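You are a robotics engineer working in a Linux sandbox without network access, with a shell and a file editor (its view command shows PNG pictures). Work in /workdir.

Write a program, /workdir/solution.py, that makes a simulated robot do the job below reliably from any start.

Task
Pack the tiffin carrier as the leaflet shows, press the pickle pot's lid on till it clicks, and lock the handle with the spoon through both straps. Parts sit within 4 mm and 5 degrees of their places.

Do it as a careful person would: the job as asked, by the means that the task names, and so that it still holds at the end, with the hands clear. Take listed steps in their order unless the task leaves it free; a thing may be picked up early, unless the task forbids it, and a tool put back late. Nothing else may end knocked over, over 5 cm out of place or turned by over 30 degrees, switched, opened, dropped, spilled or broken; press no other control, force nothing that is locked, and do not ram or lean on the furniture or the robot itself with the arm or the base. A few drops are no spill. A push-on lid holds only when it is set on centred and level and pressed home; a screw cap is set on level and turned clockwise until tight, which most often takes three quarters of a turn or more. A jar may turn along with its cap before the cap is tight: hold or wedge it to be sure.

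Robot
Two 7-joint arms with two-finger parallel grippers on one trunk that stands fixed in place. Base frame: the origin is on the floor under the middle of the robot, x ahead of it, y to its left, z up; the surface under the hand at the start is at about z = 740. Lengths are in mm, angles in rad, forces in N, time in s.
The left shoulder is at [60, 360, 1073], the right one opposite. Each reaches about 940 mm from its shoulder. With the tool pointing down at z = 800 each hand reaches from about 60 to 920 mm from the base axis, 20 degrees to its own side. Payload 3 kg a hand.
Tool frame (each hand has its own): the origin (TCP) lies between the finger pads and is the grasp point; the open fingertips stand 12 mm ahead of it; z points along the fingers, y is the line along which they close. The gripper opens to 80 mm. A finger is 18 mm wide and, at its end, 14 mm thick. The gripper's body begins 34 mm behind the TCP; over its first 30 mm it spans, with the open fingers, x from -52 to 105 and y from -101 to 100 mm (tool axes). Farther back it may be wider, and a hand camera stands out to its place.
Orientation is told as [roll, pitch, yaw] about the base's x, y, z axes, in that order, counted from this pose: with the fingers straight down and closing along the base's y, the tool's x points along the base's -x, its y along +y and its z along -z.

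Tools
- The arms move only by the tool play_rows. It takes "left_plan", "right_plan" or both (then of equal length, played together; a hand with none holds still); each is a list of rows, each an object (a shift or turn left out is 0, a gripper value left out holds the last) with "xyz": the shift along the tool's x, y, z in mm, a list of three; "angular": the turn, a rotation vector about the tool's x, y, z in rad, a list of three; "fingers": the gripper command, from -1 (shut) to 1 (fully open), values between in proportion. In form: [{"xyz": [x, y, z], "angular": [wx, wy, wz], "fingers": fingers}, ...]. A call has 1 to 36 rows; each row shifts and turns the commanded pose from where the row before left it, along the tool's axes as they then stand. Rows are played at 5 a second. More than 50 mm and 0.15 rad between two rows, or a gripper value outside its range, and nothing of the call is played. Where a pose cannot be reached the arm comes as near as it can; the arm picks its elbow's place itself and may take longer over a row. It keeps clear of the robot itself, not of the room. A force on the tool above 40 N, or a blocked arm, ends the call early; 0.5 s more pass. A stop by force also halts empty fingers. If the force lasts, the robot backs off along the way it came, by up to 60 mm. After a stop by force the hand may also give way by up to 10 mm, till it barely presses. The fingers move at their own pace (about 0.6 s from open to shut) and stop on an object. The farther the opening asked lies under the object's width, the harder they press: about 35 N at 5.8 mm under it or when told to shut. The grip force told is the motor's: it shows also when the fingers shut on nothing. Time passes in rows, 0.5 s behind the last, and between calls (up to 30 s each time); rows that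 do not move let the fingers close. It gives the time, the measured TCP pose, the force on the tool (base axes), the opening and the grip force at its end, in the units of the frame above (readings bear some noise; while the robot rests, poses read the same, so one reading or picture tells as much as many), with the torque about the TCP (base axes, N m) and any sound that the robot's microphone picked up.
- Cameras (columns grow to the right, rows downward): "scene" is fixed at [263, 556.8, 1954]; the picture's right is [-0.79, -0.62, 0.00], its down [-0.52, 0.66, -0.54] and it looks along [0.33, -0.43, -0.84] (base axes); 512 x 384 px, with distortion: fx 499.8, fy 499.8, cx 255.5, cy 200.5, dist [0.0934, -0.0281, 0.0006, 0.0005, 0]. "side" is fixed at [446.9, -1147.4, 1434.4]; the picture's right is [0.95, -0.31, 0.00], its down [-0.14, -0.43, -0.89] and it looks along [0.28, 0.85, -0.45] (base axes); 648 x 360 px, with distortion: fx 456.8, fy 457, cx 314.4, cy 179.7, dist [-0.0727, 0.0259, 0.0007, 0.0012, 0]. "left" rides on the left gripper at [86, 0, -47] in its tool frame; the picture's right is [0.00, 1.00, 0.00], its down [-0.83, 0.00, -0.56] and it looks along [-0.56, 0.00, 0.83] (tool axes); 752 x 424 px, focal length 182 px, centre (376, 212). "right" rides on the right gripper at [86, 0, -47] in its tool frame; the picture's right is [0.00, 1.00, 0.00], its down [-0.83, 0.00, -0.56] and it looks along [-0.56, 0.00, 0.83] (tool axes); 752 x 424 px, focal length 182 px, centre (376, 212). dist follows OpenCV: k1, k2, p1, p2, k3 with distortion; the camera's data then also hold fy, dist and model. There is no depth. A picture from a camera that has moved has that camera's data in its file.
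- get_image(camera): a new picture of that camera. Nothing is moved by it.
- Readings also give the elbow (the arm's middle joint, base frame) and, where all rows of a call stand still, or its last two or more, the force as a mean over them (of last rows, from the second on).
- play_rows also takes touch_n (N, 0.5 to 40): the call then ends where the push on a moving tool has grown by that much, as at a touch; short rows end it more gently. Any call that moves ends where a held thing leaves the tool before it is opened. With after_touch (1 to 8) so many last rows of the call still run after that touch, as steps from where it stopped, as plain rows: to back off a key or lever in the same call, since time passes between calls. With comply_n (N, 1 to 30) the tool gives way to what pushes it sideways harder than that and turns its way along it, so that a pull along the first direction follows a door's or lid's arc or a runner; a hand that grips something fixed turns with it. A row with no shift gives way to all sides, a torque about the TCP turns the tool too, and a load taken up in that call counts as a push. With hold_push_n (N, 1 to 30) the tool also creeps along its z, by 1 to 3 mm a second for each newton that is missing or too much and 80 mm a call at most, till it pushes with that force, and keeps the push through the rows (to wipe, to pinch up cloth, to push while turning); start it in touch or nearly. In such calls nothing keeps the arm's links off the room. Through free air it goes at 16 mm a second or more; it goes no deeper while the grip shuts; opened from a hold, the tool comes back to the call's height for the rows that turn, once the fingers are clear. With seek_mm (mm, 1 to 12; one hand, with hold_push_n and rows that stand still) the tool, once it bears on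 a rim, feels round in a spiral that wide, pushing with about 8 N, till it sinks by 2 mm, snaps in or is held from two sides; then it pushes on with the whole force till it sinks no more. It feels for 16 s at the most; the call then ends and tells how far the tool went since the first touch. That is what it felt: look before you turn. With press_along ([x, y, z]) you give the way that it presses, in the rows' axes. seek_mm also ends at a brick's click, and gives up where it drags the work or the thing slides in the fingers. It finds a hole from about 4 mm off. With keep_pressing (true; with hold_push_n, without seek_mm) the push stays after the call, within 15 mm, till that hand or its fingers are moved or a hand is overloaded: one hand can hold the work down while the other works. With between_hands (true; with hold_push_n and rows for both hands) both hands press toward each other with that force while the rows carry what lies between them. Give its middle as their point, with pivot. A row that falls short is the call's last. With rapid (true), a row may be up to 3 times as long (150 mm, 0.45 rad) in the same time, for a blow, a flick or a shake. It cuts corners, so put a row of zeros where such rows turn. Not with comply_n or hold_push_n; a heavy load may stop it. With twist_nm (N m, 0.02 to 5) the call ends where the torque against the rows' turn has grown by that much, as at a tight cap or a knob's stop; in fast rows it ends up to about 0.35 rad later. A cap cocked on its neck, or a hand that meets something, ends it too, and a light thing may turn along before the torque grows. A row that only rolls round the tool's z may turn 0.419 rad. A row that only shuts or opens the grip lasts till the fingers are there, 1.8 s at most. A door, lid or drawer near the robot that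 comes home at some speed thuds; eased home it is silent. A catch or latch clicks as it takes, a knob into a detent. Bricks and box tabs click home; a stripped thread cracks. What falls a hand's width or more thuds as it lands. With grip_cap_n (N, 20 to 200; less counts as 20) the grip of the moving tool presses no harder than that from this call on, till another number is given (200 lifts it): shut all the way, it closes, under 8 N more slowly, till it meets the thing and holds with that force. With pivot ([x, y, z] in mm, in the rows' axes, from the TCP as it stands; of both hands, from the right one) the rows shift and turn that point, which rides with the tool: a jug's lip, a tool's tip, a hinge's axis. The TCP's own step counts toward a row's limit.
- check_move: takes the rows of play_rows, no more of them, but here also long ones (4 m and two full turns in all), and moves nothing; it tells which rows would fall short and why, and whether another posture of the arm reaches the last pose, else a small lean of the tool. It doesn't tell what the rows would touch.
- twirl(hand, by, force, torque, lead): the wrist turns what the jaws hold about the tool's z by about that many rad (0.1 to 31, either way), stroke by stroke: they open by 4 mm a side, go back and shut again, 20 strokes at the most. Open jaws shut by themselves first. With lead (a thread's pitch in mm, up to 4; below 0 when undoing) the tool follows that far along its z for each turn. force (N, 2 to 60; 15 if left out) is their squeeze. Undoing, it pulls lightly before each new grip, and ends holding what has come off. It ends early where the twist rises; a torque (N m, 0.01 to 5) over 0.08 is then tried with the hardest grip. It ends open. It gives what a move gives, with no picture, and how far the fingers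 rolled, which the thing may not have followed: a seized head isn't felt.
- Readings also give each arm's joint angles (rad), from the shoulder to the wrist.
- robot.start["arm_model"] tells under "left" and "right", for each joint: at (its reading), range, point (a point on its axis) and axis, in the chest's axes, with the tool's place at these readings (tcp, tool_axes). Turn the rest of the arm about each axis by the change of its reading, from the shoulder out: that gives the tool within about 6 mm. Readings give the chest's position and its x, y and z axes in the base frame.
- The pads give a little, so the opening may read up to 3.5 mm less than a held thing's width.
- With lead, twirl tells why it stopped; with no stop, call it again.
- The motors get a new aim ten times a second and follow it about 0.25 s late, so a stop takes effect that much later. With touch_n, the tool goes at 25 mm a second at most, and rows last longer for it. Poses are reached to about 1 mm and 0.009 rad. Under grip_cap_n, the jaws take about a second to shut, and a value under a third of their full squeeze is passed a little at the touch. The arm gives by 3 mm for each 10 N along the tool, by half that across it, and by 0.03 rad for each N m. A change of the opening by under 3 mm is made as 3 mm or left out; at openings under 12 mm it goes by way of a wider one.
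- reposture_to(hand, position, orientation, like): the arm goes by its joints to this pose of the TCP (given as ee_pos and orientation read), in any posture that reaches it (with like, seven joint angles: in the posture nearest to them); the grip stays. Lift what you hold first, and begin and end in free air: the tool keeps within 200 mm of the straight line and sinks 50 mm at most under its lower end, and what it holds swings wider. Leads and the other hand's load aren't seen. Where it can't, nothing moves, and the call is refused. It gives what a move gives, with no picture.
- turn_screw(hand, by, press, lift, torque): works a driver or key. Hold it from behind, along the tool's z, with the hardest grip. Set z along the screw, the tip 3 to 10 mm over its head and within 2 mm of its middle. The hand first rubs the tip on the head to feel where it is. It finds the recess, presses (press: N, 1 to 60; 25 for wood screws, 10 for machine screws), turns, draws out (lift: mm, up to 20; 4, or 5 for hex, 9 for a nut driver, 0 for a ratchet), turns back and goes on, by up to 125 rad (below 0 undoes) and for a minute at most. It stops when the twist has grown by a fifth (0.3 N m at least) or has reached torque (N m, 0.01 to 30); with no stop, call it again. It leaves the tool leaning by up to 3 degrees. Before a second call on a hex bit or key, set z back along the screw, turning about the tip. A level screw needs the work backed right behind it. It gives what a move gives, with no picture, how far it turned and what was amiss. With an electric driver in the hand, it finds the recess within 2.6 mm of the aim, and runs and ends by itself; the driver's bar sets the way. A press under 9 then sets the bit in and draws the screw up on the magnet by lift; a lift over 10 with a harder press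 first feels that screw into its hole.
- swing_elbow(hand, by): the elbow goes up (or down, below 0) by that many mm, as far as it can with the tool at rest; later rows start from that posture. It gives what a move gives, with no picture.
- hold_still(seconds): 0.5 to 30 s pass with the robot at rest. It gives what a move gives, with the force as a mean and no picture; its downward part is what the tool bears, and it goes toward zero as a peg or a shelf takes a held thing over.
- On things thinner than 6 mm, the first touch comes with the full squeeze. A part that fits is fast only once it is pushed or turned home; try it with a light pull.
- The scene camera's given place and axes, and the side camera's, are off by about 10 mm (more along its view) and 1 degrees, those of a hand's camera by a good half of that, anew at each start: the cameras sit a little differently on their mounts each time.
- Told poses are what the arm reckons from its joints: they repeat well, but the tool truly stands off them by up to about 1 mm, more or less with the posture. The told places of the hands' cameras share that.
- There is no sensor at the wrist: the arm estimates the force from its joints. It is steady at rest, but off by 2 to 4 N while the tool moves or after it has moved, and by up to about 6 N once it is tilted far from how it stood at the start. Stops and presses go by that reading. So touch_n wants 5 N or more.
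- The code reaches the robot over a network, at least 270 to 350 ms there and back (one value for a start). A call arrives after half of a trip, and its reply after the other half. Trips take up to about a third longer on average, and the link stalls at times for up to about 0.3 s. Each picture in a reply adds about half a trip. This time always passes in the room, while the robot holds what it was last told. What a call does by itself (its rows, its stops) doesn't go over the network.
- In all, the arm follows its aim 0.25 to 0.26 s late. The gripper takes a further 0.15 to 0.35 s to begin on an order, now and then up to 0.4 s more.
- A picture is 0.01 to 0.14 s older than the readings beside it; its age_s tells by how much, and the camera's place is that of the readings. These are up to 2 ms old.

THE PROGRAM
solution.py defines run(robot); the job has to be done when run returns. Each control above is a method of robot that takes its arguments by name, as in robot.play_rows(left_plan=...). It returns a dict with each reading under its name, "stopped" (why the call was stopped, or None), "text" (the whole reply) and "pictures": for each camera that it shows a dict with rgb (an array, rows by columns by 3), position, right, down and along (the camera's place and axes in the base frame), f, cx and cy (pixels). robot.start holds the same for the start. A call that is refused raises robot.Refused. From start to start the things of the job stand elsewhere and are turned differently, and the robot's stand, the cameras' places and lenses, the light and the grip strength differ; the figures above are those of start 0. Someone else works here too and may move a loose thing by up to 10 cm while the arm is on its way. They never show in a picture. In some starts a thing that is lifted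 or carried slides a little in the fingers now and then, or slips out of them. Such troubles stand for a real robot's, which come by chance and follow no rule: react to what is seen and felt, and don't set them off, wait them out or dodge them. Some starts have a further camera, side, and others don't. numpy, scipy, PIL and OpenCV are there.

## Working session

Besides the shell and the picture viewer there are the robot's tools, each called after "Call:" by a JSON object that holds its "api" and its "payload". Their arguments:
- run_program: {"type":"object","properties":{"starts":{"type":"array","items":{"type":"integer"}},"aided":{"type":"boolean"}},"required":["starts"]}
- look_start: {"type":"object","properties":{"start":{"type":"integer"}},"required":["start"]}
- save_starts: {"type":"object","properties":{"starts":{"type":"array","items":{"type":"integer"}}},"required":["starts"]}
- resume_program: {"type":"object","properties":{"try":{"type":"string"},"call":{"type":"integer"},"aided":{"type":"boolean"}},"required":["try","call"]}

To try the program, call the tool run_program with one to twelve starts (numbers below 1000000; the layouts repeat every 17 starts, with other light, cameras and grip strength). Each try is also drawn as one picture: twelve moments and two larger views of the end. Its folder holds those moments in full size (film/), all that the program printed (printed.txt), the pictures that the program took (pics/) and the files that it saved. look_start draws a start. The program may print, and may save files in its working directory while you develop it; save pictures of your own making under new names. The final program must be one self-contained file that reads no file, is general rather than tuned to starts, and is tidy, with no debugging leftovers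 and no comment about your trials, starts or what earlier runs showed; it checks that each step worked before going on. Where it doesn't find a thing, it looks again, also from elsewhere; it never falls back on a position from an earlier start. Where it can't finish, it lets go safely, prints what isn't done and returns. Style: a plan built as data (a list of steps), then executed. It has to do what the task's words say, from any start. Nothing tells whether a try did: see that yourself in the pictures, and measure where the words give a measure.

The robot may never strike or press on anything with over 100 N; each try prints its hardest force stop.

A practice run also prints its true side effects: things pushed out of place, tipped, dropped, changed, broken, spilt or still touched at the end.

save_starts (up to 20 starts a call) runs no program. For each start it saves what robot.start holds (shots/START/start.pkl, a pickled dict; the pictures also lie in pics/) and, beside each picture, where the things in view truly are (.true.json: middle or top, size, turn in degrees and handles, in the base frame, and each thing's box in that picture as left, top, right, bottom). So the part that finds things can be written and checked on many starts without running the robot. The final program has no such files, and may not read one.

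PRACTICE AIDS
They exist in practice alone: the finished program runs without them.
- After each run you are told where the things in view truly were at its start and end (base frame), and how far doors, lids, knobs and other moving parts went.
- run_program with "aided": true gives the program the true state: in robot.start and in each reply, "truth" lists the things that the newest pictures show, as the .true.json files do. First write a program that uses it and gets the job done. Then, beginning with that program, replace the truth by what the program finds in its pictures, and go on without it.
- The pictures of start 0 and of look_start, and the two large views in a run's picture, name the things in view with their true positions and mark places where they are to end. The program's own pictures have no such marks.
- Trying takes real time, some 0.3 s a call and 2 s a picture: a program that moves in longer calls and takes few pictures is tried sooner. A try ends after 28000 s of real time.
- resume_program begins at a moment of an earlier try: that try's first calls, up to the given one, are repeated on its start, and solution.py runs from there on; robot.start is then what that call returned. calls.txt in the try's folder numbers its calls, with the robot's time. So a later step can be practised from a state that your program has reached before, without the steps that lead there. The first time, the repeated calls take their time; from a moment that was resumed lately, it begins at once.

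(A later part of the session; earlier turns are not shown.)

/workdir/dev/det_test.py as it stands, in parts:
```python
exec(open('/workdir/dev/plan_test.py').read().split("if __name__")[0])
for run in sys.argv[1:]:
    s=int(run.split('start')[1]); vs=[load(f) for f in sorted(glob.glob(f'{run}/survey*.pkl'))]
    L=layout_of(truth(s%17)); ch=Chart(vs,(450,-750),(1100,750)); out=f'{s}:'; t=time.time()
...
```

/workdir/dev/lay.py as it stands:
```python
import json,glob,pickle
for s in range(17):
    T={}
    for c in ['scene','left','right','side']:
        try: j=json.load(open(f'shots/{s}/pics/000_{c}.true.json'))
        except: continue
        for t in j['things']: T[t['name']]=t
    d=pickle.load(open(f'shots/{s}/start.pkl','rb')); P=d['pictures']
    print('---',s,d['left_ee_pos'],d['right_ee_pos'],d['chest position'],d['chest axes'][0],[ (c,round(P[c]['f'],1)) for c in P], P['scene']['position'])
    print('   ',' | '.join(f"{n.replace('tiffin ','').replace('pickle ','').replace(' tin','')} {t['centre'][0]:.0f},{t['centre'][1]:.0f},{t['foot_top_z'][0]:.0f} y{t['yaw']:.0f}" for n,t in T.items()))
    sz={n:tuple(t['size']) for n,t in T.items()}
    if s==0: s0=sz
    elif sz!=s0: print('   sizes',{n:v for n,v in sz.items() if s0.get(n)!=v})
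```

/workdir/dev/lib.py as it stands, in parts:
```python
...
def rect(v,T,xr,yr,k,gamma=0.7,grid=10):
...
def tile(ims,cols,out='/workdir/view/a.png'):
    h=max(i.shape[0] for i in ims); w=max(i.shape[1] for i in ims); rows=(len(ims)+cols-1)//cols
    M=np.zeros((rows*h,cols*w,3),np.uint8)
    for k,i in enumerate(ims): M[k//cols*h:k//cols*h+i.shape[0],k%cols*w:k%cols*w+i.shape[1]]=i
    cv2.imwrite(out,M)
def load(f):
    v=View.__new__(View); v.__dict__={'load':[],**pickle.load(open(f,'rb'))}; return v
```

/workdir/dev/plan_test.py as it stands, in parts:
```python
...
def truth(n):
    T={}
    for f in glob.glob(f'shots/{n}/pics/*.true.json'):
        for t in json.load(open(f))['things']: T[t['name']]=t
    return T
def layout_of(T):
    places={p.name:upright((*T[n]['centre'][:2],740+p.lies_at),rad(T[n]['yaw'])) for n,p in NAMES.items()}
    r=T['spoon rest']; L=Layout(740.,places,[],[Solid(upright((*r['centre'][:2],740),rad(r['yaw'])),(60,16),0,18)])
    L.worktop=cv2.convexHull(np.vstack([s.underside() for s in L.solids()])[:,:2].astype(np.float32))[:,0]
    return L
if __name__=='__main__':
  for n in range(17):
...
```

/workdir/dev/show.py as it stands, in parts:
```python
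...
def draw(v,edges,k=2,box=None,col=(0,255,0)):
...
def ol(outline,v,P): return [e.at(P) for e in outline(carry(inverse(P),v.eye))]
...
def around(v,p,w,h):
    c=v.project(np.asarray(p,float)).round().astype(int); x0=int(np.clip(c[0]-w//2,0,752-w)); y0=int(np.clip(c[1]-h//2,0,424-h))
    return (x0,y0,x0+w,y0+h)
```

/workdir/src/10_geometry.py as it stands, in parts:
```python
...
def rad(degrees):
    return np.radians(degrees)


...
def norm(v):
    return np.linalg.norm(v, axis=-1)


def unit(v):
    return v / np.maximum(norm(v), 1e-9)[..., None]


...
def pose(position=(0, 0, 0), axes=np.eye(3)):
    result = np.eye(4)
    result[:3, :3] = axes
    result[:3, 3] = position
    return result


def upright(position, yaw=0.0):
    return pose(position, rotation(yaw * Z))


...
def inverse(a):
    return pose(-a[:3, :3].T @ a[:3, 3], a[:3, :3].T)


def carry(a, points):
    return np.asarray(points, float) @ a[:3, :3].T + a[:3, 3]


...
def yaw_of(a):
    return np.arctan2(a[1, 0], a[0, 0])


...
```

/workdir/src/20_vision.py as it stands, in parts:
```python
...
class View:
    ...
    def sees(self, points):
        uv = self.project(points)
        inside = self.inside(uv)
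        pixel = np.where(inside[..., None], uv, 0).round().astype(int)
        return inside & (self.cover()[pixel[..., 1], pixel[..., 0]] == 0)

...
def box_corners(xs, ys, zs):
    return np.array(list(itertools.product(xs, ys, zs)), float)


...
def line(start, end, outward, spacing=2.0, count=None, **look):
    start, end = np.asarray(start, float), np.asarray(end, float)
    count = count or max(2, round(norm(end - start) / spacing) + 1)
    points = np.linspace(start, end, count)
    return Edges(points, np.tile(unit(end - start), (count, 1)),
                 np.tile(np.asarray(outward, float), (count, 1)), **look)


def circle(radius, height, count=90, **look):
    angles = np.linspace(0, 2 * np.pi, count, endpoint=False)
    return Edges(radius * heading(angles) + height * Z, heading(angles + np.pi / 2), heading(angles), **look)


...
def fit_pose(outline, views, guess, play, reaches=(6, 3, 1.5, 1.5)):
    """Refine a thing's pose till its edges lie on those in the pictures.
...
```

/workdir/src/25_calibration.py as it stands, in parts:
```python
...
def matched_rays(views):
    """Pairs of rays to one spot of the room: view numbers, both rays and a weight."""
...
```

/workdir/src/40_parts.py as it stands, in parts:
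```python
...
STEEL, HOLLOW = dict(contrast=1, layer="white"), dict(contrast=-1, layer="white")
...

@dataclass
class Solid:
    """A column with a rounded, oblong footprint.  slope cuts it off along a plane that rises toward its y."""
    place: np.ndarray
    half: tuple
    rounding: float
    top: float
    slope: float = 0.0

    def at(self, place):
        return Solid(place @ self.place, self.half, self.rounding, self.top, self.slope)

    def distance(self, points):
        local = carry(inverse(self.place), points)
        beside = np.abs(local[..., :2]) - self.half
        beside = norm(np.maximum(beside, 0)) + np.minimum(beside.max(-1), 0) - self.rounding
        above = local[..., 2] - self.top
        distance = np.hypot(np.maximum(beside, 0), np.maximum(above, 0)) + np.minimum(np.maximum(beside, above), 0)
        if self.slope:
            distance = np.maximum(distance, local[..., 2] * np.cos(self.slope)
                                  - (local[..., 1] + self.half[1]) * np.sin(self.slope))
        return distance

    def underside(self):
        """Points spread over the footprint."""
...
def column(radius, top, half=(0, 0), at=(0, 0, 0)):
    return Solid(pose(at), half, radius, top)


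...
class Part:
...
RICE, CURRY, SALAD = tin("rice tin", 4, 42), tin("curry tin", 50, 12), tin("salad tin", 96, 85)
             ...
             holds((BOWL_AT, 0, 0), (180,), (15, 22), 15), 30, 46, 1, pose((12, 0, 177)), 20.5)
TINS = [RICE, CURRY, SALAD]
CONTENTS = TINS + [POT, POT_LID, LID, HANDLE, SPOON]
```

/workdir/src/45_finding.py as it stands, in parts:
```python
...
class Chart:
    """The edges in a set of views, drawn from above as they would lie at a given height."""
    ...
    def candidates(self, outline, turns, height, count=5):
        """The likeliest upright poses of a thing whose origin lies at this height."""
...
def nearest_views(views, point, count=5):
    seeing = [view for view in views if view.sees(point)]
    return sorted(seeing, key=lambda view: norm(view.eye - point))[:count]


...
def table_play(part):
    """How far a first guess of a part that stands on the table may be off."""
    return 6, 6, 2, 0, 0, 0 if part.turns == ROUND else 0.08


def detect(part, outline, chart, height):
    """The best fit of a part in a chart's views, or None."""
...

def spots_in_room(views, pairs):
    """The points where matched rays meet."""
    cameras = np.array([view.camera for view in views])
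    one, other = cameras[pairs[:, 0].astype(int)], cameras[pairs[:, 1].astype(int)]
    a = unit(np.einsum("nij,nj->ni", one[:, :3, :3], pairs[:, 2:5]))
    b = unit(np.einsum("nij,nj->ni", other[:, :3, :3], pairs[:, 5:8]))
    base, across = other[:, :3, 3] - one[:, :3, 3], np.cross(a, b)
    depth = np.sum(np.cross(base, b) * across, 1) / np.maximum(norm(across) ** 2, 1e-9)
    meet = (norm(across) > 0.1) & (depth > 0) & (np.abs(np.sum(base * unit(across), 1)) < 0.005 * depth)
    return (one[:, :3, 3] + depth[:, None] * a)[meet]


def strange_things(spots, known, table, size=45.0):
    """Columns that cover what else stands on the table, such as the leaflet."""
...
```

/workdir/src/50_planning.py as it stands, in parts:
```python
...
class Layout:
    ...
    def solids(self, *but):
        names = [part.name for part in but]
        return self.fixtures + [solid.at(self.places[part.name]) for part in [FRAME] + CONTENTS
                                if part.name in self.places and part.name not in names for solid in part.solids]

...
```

```bash
cd /workdir && cut -c1-200 runs/014_start5/log.txt | grep -v EXTRA | awk '/===== curry/,/===== salad/' | head -24; echo ...; cut -c1-260 runs/014_start5/log.txt | awk '/===== pot lid/,0' | head -24; echo; grep -h -B4 -A3 MOVED runs/014_start6/log.txt runs/014_start7/log.txt | cut -c1-200 | head -60
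```

```text
===== curry tin right lean 0.0 0.26649267852141756 [20]
src [ 842.6 -380.1  740.5] yaw33.0 tilt[0. 0.] 0.95/321 TRUE c[843.0, -380.0, 766.0] z[740.0, 792.0] yaw13.0 tilt0
down t167.4 F[-0.2, 0.1, 1.0] T[0.04, 0.04, 0.06] o25.7 g0.0 stop:None
shut t170.5 F[-2.0, 1.5, 0.8] T[-0.09, -0.14, -0.03] o4.0 g27.1 stop:None
held [ 0.06  0.66 -0.46] [ 0.17 -0.3  -0.  ] 0.95/121 TRUE c[843.0, -379.0, 805.0] z[778.0, 832.0] yaw13.0 tilt1 o 4.0
STOP stopped in row 8 (right hand): the held thing left the tool; the commanded pose is now the measured one time_s: 175.8
left_ee_pos: [419.9, 450.9, 1080.5]
left_orientation: [0.004, -0.001, 0.002]
left_wrist_force: [-1.8, 1.3, 0.6]
left_torque: [-0.15, -0.01, -0.17]
left_opening: 79.9
left_grasp_force: 0.0
left_joint angles: [0.295, -0.635, -0.487, 2.581, -0.312, 1.154, 0.024]
left_elbow: [-51.8, 433.9, 1370.8]
right_ee_pos: [801.0, -315.9, 918.8]
right_orientation: [-0.007, 0.003, 0.723]
right_wrist_force: [-1.0, -0.1, 0.0]
right_torque: [0.07, -0.04, 0.06]
right_opening: 0.0
right_grasp_force: 20.5
right_joint angles: [0.25, 0.789, -0.267, 1.311, 0.206, 1.068, -0.763]
right_elbow: [337.1, -312.2, 1238.9]
right joints allow a turn about the tool's z of: [3.142, -3.142]
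chest position: [-0.1, 0.0, 1073.1]
...
===== pot lid left lean -12.0 3.927516446621805 [59]
src [685.4 261.7 738.3] yaw-13.0 tilt[0. 0.] 0.99/137 TRUE c[685.0, 263.0, 746.0] z[740.0, 751.0] yaw37.0 tilt0
down t324.1 F[-1.6, 1.7, 5.6] T[-0.41, 0.03, -0.09] o60.4 g0.1 stop:None
shut t327.6 F[-0.6, 3.8, 6.8] T[-0.16, -0.02, -0.17] o46.2 g26.5 stop:None
held [-0.98  0.06 -1.97] [ 0.03 -1.18  0.01] 1.00/50 TRUE c[685.0, 262.0, 783.0] z[778.0, 789.0] yaw37.0 tilt0 o 46.2
   EXTRA 199 ['heard: thud'] {'heard': 'thud'}
STOP stopped in row 10 (left hand): the held thing left the tool; the commanded pose is now the measured one time_s: 333.2
left_ee_pos: [683.7, 80.5, 910.1]
left_orientation: [0.006, -0.197, -0.503]
left_wrist_force: [-0.4, 0.9, 0.1]
left_torque: [-0.04, 0.06, -0.4]
left_opening: 31.0
left_grasp_force: 0.1
left_joint angles: [0.85, 0.567, -0.464, 1.827, 0.419, 0.635, -0.347]
left_elbow: [241.1, 209.9, 1299.9]
right_ee_pos: [421.5, -449.8, 1078.7]
right_orientation: [0.002, -0.005, 0.005]
right_wrist_force: [-2.3, 1.0, 0.6]
right_torque: [-0.02, -0.18, 0.09]
right_opening: 52.1
right_grasp_force: 0.1
right_joint angles: [-0.171, -0.557, -0.068, 2.594, -0.037, 1.098, -0.216]
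right_elbow: [-35.8, -349.1, 1385.1]
left joints allow a turn about the tool's z of: [4.014, -2.793]

  at [-0.15  0.62 -0.15] [-0.03  0.04  0.  ] 0.78/120 TRUE c[744.0, 35.0, 770.0] z[744.0, 796.0] yaw-180.0 tilt0
  at [0.34 0.87 0.01] [ 0.09 -0.04  0.  ] 0.79/262 TRUE c[744.0, 35.0, 770.0] z[744.0, 796.0] yaw-180.0 tilt0 TRUE c[744.0, 34.0, 837.0] z[740.0, 935.0] yaw-110.0 tilt0
CHECKPOINT 1 79
===== curry tin right lean 0.0 0.1279168583747306 [20]
   MOVED 84 curry tin [831.0, -162.0, 766.0] [855.0, -213.0, 766.0] -132.0 -134.0 0
TROUBLE moved
===== curry tin right lean 0.0 0.19500517916244636 [22]
src [ 854.5 -213.   741. ] yaw76.0 tilt[0. 0.] 0.98/328 TRUE c[855.0, -213.0, 766.0] z[740.0, 792.0] yaw-134.0 tilt0
--
held [1.32 1.01 0.22] [ 3.19  1.98 -0.01] 0.87/64 TRUE c[741.0, 36.0, 945.0] z[930.0, 960.0] yaw-14.0 tilt2 o 39.6
touch t293.4 F[1.0, -1.3, -0.2] T[-0.15, 0.07, -0.11] o39.6 g35.8 stop:stopped in row 7 (left ha
held [1.33 1.03 0.21] [ 3.15  1.92 -0.  ] 0.85/61 TRUE c[741.0, 37.0, 943.0] z[928.0, 958.0] yaw-14.0 tilt2 o 39.6
  at [ 1.89  0.23 78.73] [ 0.58  0.11 -0.2 ]
   MOVED 168 salad tin [746.0, 37.0, 935.0] [753.0, 34.0, 934.0] -179.0 -170.0 22
open t296.7 F[1.4, -1.0, -1.1] T[-0.05, 0.36, -0.17] o51.5 g0.0 stop:None
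  at [1.24 0.3  1.67] [-0.22  0.94 -0.  ] 0.06/12 TRUE c[748.0, 30.0, 940.0] z[917.0, 963.0] yaw-12.0 tilt19
  at [2.77 0.09 5.49] [ 0.13  2.22 -0.05] 0.06/13 TRUE c[751.0, 32.0, 937.0] z[915.0, 960.0] yaw-10.0 tilt19 TRUE c[744.0, 35.0, 837.0] z[740.0, 935.0] yaw-110.0 tilt0
CHECKPOINT 4 174
===== pot lid left lean 0.0 2.6635063778502626 [55]
   MOVED 176 tiffin frame [744.0, 35.0, 837.0] [767.0, 196.0, 802.0] -110.0 -153.0 90
   MOVED 176 chicken rice tin [744.0, 35.0, 770.0] [764.0, 133.0, 800.0] -180.0 -178.0 89
   MOVED 176 curry tin [744.0, 36.0, 816.0] [761.0, 179.0, 800.0] -129.0 -177.0 89
   MOVED 176 salad tin [753.0, 34.0, 934.0] [764.0, 269.0, 769.0] -170.0 -165.0 0
   MOVED 176 pickle pot [751.0, 32.0, 937.0] [766.0, 268.0, 767.0] -10.0 -7.0 0
src [735.3 412.1 738.3] yaw4.0 tilt[0. 0.] 1.00/136 TRUE c[734.0, 414.0, 746.0] z[740.0, 751.0] yaw4.0 tilt0
down t311.9 F[-0.6, 1.4, 2.4] T[-0.19, 0.05, -0.11] o59.4 g0.1 stop:stopped in row 6 (left hand): the force on the tool changed by as much as was asked; the commanded pose now lies on the row's line, 
shut t315.6 F[0.5, 0.2, 0.3] T[-0.06, 0.26, -0.06] o46.4 g38.0 stop:None
--
touch t410.0 F[-1.2, 0.7, -1.0] T[-0.02, -0.1, 0.02] o26.6 g37.7 stop:None
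held [ 0.06 -0.07 -2.02] [-0.24  0.12 -0.  ] 0.61/45 TRUE c[743.0, 30.0, 883.0] z[867.0, 899.0] yaw-19.0 tilt2 o 26.6
  at [ -0.66   0.51 -11.69] [-0.25  1.27  0.08]
   EXTRA 241 ['heard: thud'] {'heard': 'thud'}
   MOVED 241 pickle pot lid [747.0, 25.0, 746.0] [753.0, 25.0, 748.0] -71.0 -67.0 6
open t413.6 F[-1.2, 0.7, -0.3] T[-0.03, -0.11, 0.01] o45.7 g0.0 stop:None
  at [-1.09  0.6  -0.47] [-1.53  3.2  -0.01] 0.25/19 TRUE c[725.0, 32.0, 764.0] z[735.0, 794.0] yaw-31.0 tilt13
  at [-1.95  1.08 -0.14] [-2.81  3.96  0.01] 0.17/31 TRUE c[725.0, 32.0, 764.0] z[735.0, 794.0] yaw-31.0 tilt13 TRUE c[766.0, 196.0, 802.0] z[740.0, 864.0] yaw-147.0 tilt90
--
held [ 0.23 -0.45 -0.13] [-0.62 -0.27  0.1 ] 0.64/53 TRUE c[741.0, 29.0, 944.0] z[918.0, 969.0] yaw-110.0 tilt0 o 14.8
touch t453.1 F[-0.6, 1.2, -0.1] T[-0.14, 0.03, -0.06] o14.8 g38.0 stop:None
held [ 0.16 -0.49  0.02] [-0.55 -0.22  0.07] 0.65/55 TRUE c[741.0, 30.0, 925.0] z[900.0, 950.0] yaw-110.0 tilt0 o 14.8
  at [ 0.04 -0.23 -9.33] [-0.12 -0.   -0.31]
   MOVED 270 tiffin lid [725.0, 32.0, 764.0] [706.0, 21.0, 762.0] -31.0 -40.0 9
open t456.4 F[-0.7, 1.2, 0.8] T[-0.14, 0.03, -0.05] o36.0 g0.1 stop:None
  at [-2.03 -0.75  2.79] [-1.46 -0.4  -1.43] 0.07/11 TRUE c[821.0, -49.0, 758.0] z[738.0, 778.0] yaw-98.0 tilt93
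  at [-3.27 -0.66  4.27] [-0.92  1.7  -0.15] 0.05/17 TRUE c[821.0, -49.0, 758.0] z[738.0, 778.0] yaw-98.0 tilt93 TRUE c[766.0, 196.0, 802.0] z[740.0, 864.0] yaw-147.0 tilt90
--
left 448 [ 5.06 -2.55  1.13] [-0.01 -1.33  0.71]
right 647 [ 3.54 -0.24  1.39] [-0.54 -0.19  1.11]
===== frame left lean 0.0 3.266112881629932 [0]
   MOVED 31 tiffin frame [730.0, 1.0, 837.0] [763.0, -46.0, 837.0] -57.0 -58.0 0
   MOVED 32 tiffin frame [763.0, -46.0, 837.0] [768.0, -53.0, 837.0] -58.0 -58.0 0
TROUBLE moved
===== frame right lean 0.0 3.5193391199450383 [2]
src [768.3 -53.3 737.6] yaw121.6 tilt[0. 0.] 0.83/502 TRUE c[768.0, -53.0, 837.0] z[740.0, 935.0] yaw-58.0 tilt0
```

```bash
cd /workdir && ls runs/014_start5 | head -30 | tr '\n' ' '; head -c 1500 runs/014_start5/calls.txt; echo; tail -22 runs/014_start5/calls.txt | cut -c1-200
```

```text
01_a.pkl 02_b.pkl 03_c.pkl 04_e.pkl 05_f.pkl 06_n.pkl 07_i.pkl 08_j.pkl 09_k.pkl 10_a.pkl 11_b.pkl 12_c.pkl 13_e.pkl 14_g.pkl 15_g.pkl 16_h.pkl 17_n.pkl 18_i.pkl 19_j.pkl 20_k.pkl 21_a.pkl 22_b.pkl 23_c.pkl 24_e.pkl 25_g.pkl 26_lost.pkl 27_a.pkl 28_b.pkl 29_c.pkl 30_e.pkl 1 2.0 s play_rows
2 4.2 s play_rows
3 4.6 s get_image
4 7.4 s play_rows
5 7.8 s get_image
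6 11.1 s play_rows
7 11.4 s get_image
8 14.8 s play_rows
9 15.1 s get_image
10 18.4 s play_rows
11 18.7 s get_image
12 23.3 s play_rows
13 23.6 s get_image
14 28.8 s play_rows
15 32.0 s play_rows
16 32.3 s get_image
17 35.8 s play_rows
18 36.1 s get_image
19 39.5 s play_rows
20 39.8 s get_image
21 43.1 s play_rows
22 43.4 s get_image
23 46.9 s play_rows
24 47.1 s get_image
25 51.7 s play_rows
26 52.0 s get_image
27 57.2 s play_rows
28 82.3 s play_rows
29 85.5 s play_rows
30 85.8 s get_image
31 87.4 s play_rows
32 87.7 s get_image
33 88.9 s play_rows
34 90.9 s play_rows
35 91.2 s get_image
36 92.8 s play_rows
37 94.0 s play_rows
38 96.4 s play_rows
39 96.7 s get_image
40 100.8 s play_rows
41 101.1 s get_image
42 102.3 s play_rows
43 102.6 s get_image
44 106.2 s play_rows
45 106.5 s get_image
46 108.1 s play_rows
47 109.3 s play_rows
48 109.6 s get_image
49 111.1 s play_rows
50 111.5 s get_image
51 113.3 s play_rows
52 115.9 s play_rows
53 116.2 s get_image
54 117.8 s play_rows
55 118.1 s get_image
56 119.5 s play_rows
57 121.5 s play_rows
58 121.8 s get_image
59 123.3 s play_rows
60 124.5 s play_rows
61 127.0 s play_rows
62 127.3 s get_image
63 133.3 s play_rows
64 133.7 s get_image
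65 135.5 s play_rows
66 135.8 s get_image
67 137.5 s play_rows
68 137.8 s get_image
69 146.3 s play_rows
70 146.6 s get_image
71 148.6 s play_rows
72 148.9 s get_image
73 150.5 s play_rows
74 151.7 s play_rows
182 307.7 s play_rows
183 308.0 s get_image
184 309.2 s play_rows
185 310.2 s play_rows
186 314.2 s play_rows
187 315.8 s play_rows
188 318.7 s play_rows
189 319.0 s get_image
190 320.6 s play_rows
191 320.9 s get_image
192 322.0 s play_rows
193 324.1 s play_rows
194 324.4 s get_image
195 326.4 s play_rows
196 327.6 s play_rows
197 330.1 s play_rows
198 330.4 s get_image
199 333.2 s play_rows
200 333.4 s get_image
201 335.4 s play_rows
202 335.7 s get_image
203 337.5 s play_rows
```

```bash
cd /workdir && df -h . | tail -1; du -sh runs; ls runs/014_start5/pics | head -8; ls runs/014_start5/pics | wc -l; du -sh runs/014_start5/pics; cat runs/014_start5/pics/003_left.json | head -c 900; echo; ls runs/014_start5 | grep -v pkl; python3 dev/lay.py | grep '^---' | cut -c1-110
```

```text
/dev/vda        252G  3.0G   79G   4% /
1.6G	runs
000_left.json
000_left.png
000_right.json
000_right.png
000_scene.json
000_scene.png
000_side.json
000_side.png
162
36M	runs/014_start5/pics
{"position": [513.6, 199.2, 1127.0], "right": [-0.0004, 1.0, 0.0007], "down": [0.8276, -0.0001, 0.5613], "along": [0.5613, 0.0008, -0.8276], "f": 182.5, "cx": 376.0, "cy": 212.0, "age_s": 0.086}
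calls.txt
film
film.png
log.txt
pics
printed.txt
solution.py
state_1.st
state_2.st
state_3.st
state_4.st
--- 0 [494.0, 269.9, 1016.4] [665.2, -217.8, 1095.3] [0.1, -0.0, 1073.0] [1.0, -0.0002, 0.0] [('scene', 499.8)
--- 1 [567.8, 380.1, 1071.4] [623.1, -171.7, 1092.8] [-0.1, -0.1, 1072.9] [1.0, -0.0002, 0.0] [('scene', 523.4
--- 2 [613.1, 166.3, 1018.8] [547.3, -251.9, 1074.6] [0.2, 0.0, 1073.0] [1.0, -0.0002, 0.0] [('scene', 373.4),
--- 3 [412.0, 390.5, 1074.6] [409.2, -32.4, 1110.8] [0.2, -0.1, 1073.0] [1.0, 0.0, 0.0] [('scene', 367.3), ('r
--- 4 [469.3, 267.6, 1064.0] [651.5, -197.2, 1058.3] [-0.1, -0.2, 1073.2] [1.0, -0.0002, 0.0] [('scene', 523.4
--- 5 [405.8, 62.6, 1075.9] [587.9, -327.2, 1051.9] [0.0, -0.1, 1073.1] [1.0, -0.0002, 0.0] [('scene', 390.8),
--- 6 [627.3, 248.1, 1106.6] [599.9, -270.4, 1007.4] [0.0, -0.0, 1073.0] [1.0, 0.0, 0.0] [('scene', 389.8), ('
--- 7 [577.3, 322.0, 1073.5] [662.1, -219.5, 1074.5] [-0.0, -0.1, 1073.1] [1.0, -0.0002, 0.0] [('scene', 358.2
--- 8 [553.8, 413.7, 1091.8] [578.5, -124.4, 1096.9] [-0.2, 0.1, 1072.9] [1.0, -0.0002, 0.0] [('scene', 421.9)
--- 9 [484.1, 261.8, 1099.5] [575.3, -231.2, 1080.8] [-0.1, 0.1, 1073.1] [1.0, -0.0002, 0.0] [('scene', 413.9)
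--- 10 [568.4, 255.2, 1068.8] [514.8, -219.5, 1090.1] [0.2, 0.0, 1073.1] [1.0, -0.0002, 0.0] [('scene', 381.9)
--- 11 [561.3, 268.5, 1089.9] [530.2, -122.7, 1097.7] [0.2, 0.0, 1073.0] [1.0, -0.0002, 0.0] [('scene', 363.0)
--- 12 [482.5, 224.9, 1110.3] [504.1, -158.8, 1060.0] [-0.1, -0.2, 1073.1] [1.0, 0.0, 0.0] [('scene', 371.2), 
--- 13 [527.7, 181.0, 1036.7] [568.3, -308.9, 1012.9] [-0.1, 0.1, 1073.0] [1.0, -0.0002, 0.0] [('scene', 386.4
--- 14 [476.5, 235.3, 1049.5] [513.1, -217.2, 1047.1] [-0.1, 0.1, 1073.1] [1.0, -0.0002, 0.0] [('scene', 523.4
--- 15 [459.0, 289.6, 1092.8] [642.7, -103.0, 1108.1] [0.1, -0.1, 1073.1] [1.0, 0.0, 0.0] [('scene', 432.2), (
--- 16 [568.2, 255.1, 1077.0] [494.1, -185.8, 1107.2] [0.2, 0.1, 1073.0] [1.0, 0.0, 0.0] [('scene', 380.3), ('
```

```bash
cd /workdir && cat > dev/obs_test.py <<'E'
exec(open('/workdir/dev/plan_test.py').read().split("if __name__")[0])
ims=[]
for run in sys.argv[1:]:
    s=int(run.split('start')[1]); vs=[load(f) for f in sorted(glob.glob(f'{run}/survey*.pkl'))]
    L=layout_of(truth(s%17))
    try: spots=np.load(f'{run}/spots.npy')
    except: 
        spots=np.vstack([spots_in_room(g,matched_rays(g)) for g in (vs[:6],vs[6:])]); np.save(f'{run}/spots.npy',spots)
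    cols=strange_things(spots,L.solids(),740)
    k=0.25; im=np.zeros((int(900*k),int(1600*k),3),np.uint8)
    P=lambda p:(int((800-p[1])*k),int((1300-p[0])*k))
    for so in L.solids():
        for p in so.underside(): cv2.circle(im,P(p),1,(90,90,90),-1)
    for c in cols: cv2.circle(im,P(c.place[:3,3]),int(c.rounding*k),(0,0,200),1)
    for p in spots:
        h=p[2]-740
        if -10<h<300: cv2.circle(im,P(p),1,(0,160,0) if h<12 else (255,int(min(255,h)),100),-1)
    cv2.putText(im,f'{s} n{len(cols)}',(2,12),0,.45,(255,255,255)); im[:,-1]=128; im[-1]=128; ims.append(im)
    z=spots[(spots[:,0]>560)&(spots[:,0]<950)&(abs(spots[:,1])<550)&(abs(spots[:,2]-740)<30),2]
    print(s,len(spots),len(cols),len(z),np.percentile(z,[10,25,50]))
tile(ims,2)
E
python3 dev/obs_test.py runs/014_start*
```

```text
1 976 21 283 [739.9   744.935 755.555]
2 814 21 247 [741.622 746.066 758.368]
3 711 28 180 [738.244 741.98  749.47 ]
4 1027 31 253 [740.801 744.368 758.313]
5 623 25 189 [739.744 748.89  757.273]
6 752 11 338 [736.825 740.638 746.836]
7 820 20 201 [741.813 744.364 753.476]
8 781 9 187 [737.035 741.248 752.539]
```

View /workdir/view/a.png

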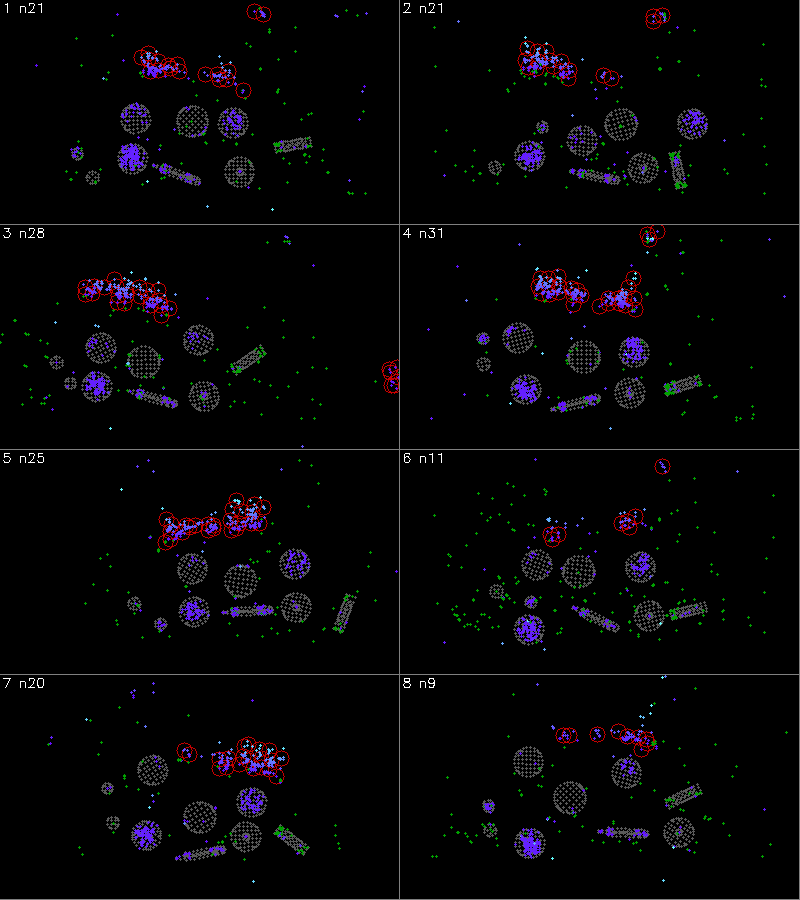

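```bash
cd /workdir && python3 - <<'E'
import re
s=open('src/40_parts.py').read()
s=s.replace('''@dataclass
class Solid:
    """A column with a rounded, oblong footprint.  slope cuts it off along a plane that rises toward its y."""
    place: np.ndarray
    half: tuple
    rounding: float
    top: float
    slope: float = 0.0

    def at(self, place):
        return Solid(place @ self.place, self.half, self.rounding, self.top, self.slope)

    def distance(self, points):
        local = carry(inverse(self.place), points)
        beside = np.abs(local[..., :2]) - self.half
        beside = norm(np.maximum(beside, 0)) + np.minimum(beside.max(-1), 0) - self.rounding
        above = local[..., 2] - self.top
        distance = np.hypot(np.maximum(beside, 0), np.maximum(above, 0)) + np.minimum(np.maximum(beside, above), 0)
        if self.slope:
            distance = np.maximum(distance, local[..., 2] * np.cos(self.slope)
                                  - (local[..., 1] + self.half[1]) * np.sin(self.slope))
        return distance
''','''def leaflet_outline(eye):
    """The leaflet is a tent of card.  Its origin lies in the middle of its front edge."""
    edges = [line((0, -205, 1), (0, 205, 1), -X, 8, **STEEL)]
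    for sign in (-1, 1):
        foot, ridge = np.array([0, sign * 210, 0]), np.array([96, sign * 210, 265])
        knee = foot + 0.15 * (ridge - foot)
        edges += [line(foot, knee, sign * Y, 4, weight=2, **STEEL), line(knee, ridge, sign * Y, 10)]
    return edges


@dataclass
class Solid:
    """An upright column with a rounded, oblong footprint."""
    place: np.ndarray
    half: tuple
    rounding: float
    top: float

    def at(self, place):
        return Solid(place @ self.place, self.half, self.rounding, self.top)

    def offsets(self, points):
        """How far points lie beside the column, and how far above it."""
        x, y, z = np.moveaxis(points - self.place[:3, 3], -1, 0)
        cos, sin = np.cos(yaw_of(self.place)), np.sin(yaw_of(self.place))
        along, across = np.abs(cos * x + sin * y) - self.half[0], np.abs(cos * y - sin * x) - self.half[1]
        return np.hypot(np.maximum(along, 0), np.maximum(across, 0)) - self.rounding, z - self.top

    def distance(self, points):
        beside, above = self.offsets(points)
        return np.hypot(np.maximum(beside, 0), np.maximum(above, 0)) + np.minimum(np.maximum(beside, above), 0)
''')
s=s.replace('''TINS = [RICE''','''LEAFLET = Part("leaflet", leaflet_outline,
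               [column(0, 53 * (k + 1), (96 - 19 * k, 210), (96, 0, 0)) for k in range(5)], [], 0, 0, 1)
TINS = [RICE''')
open('src/40_parts.py','w').write(s)
s=open('src/45_finding.py').read()
s=s[:s.index('def spots_in_room')].rstrip('\n')+'\n\n\n'
open('src/45_finding.py','w').write(s)
E
cat > dev/leaf_test.py <<'E'
exec(open('/workdir/dev/show.py').read())
ims=[]
for run in sys.argv[1:]:
    s=int(run.split('start')[1]); vs=[load(f) for f in sorted(glob.glob(f'{run}/survey*.pkl'))]
    t=time.time(); ch=Chart(vs,(450,-750),(1150,750)); p=LEAFLET
    c=ch.candidates(p.outline,1,740); out=''
    for g in c:
        f=fit_pose(p.outline,nearest_views(vs,g[:3,3]),g,table_play(p),(3,2,1.5)); out+=f' {f.place[:3,3].round()},{np.degrees(yaw_of(f.place)):.0f}:{f.share:.2f}'
    f=detect(p,p.outline,ch,740); print(s,out,f'{time.time()-t:.0f}s')
    if f:
        v=nearest_views(vs,f.place[:3,3])[0]; ims.append(draw(v,ol(p.outline,v,f.place),1,around(v,carry(f.place,(40,0,100)),300,200),(0,0,255)))
tile(ims,4)
E
python3 dev/leaf_test.py runs/014_start*
```

```text
1  [971.  36. 740.],-10:0.73 [961. -31. 739.],-9:0.50 [ 731. -651.  738.],-90:0.47 [ 777. -652.  737.],-90:0.40 [976.  59. 740.],-9:0.43 40s
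2  [982. 116. 741.],-9:0.77 [974.  49. 739.],-9:0.51 [ 729. -649.  740.],-90:0.51 [977.  71. 739.],-9:0.53 [ 774. -649.  740.],-90:0.48 37s
3  [977. 287. 741.],-11:0.78 [965. 221. 739.],-11:0.56 [982. 305. 740.],-11:0.46 [970. 247. 739.],-11:0.51 [956. 178. 739.],-11:0.55 38s
4  [981.  63. 739.],-7:0.81 [ 731. -601.  738.],-90:0.54 [973.  -4. 739.],-7:0.42 [ 778. -600.  738.],-90:0.47 [976.  22. 740.],-7:0.51 38s
5  [958. -69. 739.],7:0.73 [ 966. -134.  739.],7:0.48 [ 963. -110.  739.],7:0.48 [960. -90. 739.],7:0.42 [ 972. -178.  739.],7:0.47 39s
6  [963.  -2. 739.],7:0.82 [ 730. -655.  734.],-90:0.53 [969. -73. 741.],7:0.52 [ 777. -655.  734.],-90:0.50 [966. -44. 741.],7:0.52 36s
7  [ 918. -119.  741.],-12:0.74 [ 905. -185.  740.],-12:0.48 [ 729. -702.  736.],-90:0.49 [ 774. -701.  737.],-90:0.40 [ 911. -159.  740.],-12:0.50 36s
8  [1031.   -7.  739.],-3:0.84 [ 780. -652.  737.],-90:0.59 [1026.  -75.  739.],-3:0.46 [ 822. -652.  737.],-90:0.49 [1039.   -8.  746.],-3:0.78 34s
```

View /workdir/view/a.png

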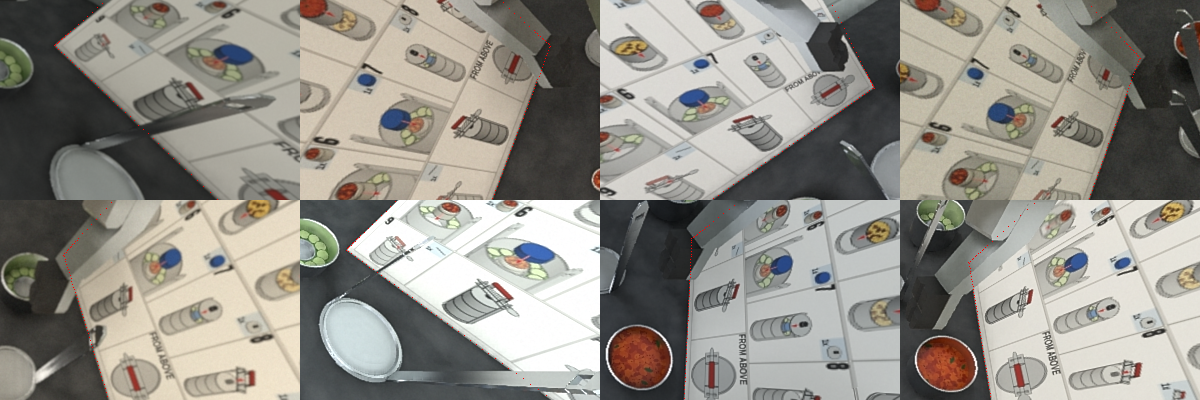

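```bash
cd /workdir && cat > /tmp/lf.py <<'E'
exec(open('/workdir/dev/show.py').read())
P={1:(971,36,-10),2:(982,116,-9),3:(977,287,-11),4:(981,63,-7),5:(958,-69,7),6:(963,-2,7),7:(918,-119,-12),8:(1031,-7,-3)}
ims=[]
for s,(x,y,a) in P.items():
    vs=[load(f) for f in sorted(glob.glob(f'runs/014_start{s}/survey*.pkl'))]
    up=unit(np.array([96,0,265.])); T=upright((x,y,740),rad(a))@pose((0,0,0),np.column_stack([-Y,up,np.cross(-Y,up)]))
    g=carry(T,box_corners(np.linspace(-200,200,9),np.linspace(150,260,4),(0,)))
    v=max(vs,key=lambda v:v.sees(g).sum()-norm(v.eye-g.mean(0))/200)
    ims.append(rect(v,T,(-212,212),(130,285),0.72,1,0))
tile(ims,4)
E
python3 /tmp/lf.py
```

```text
(no output)
```

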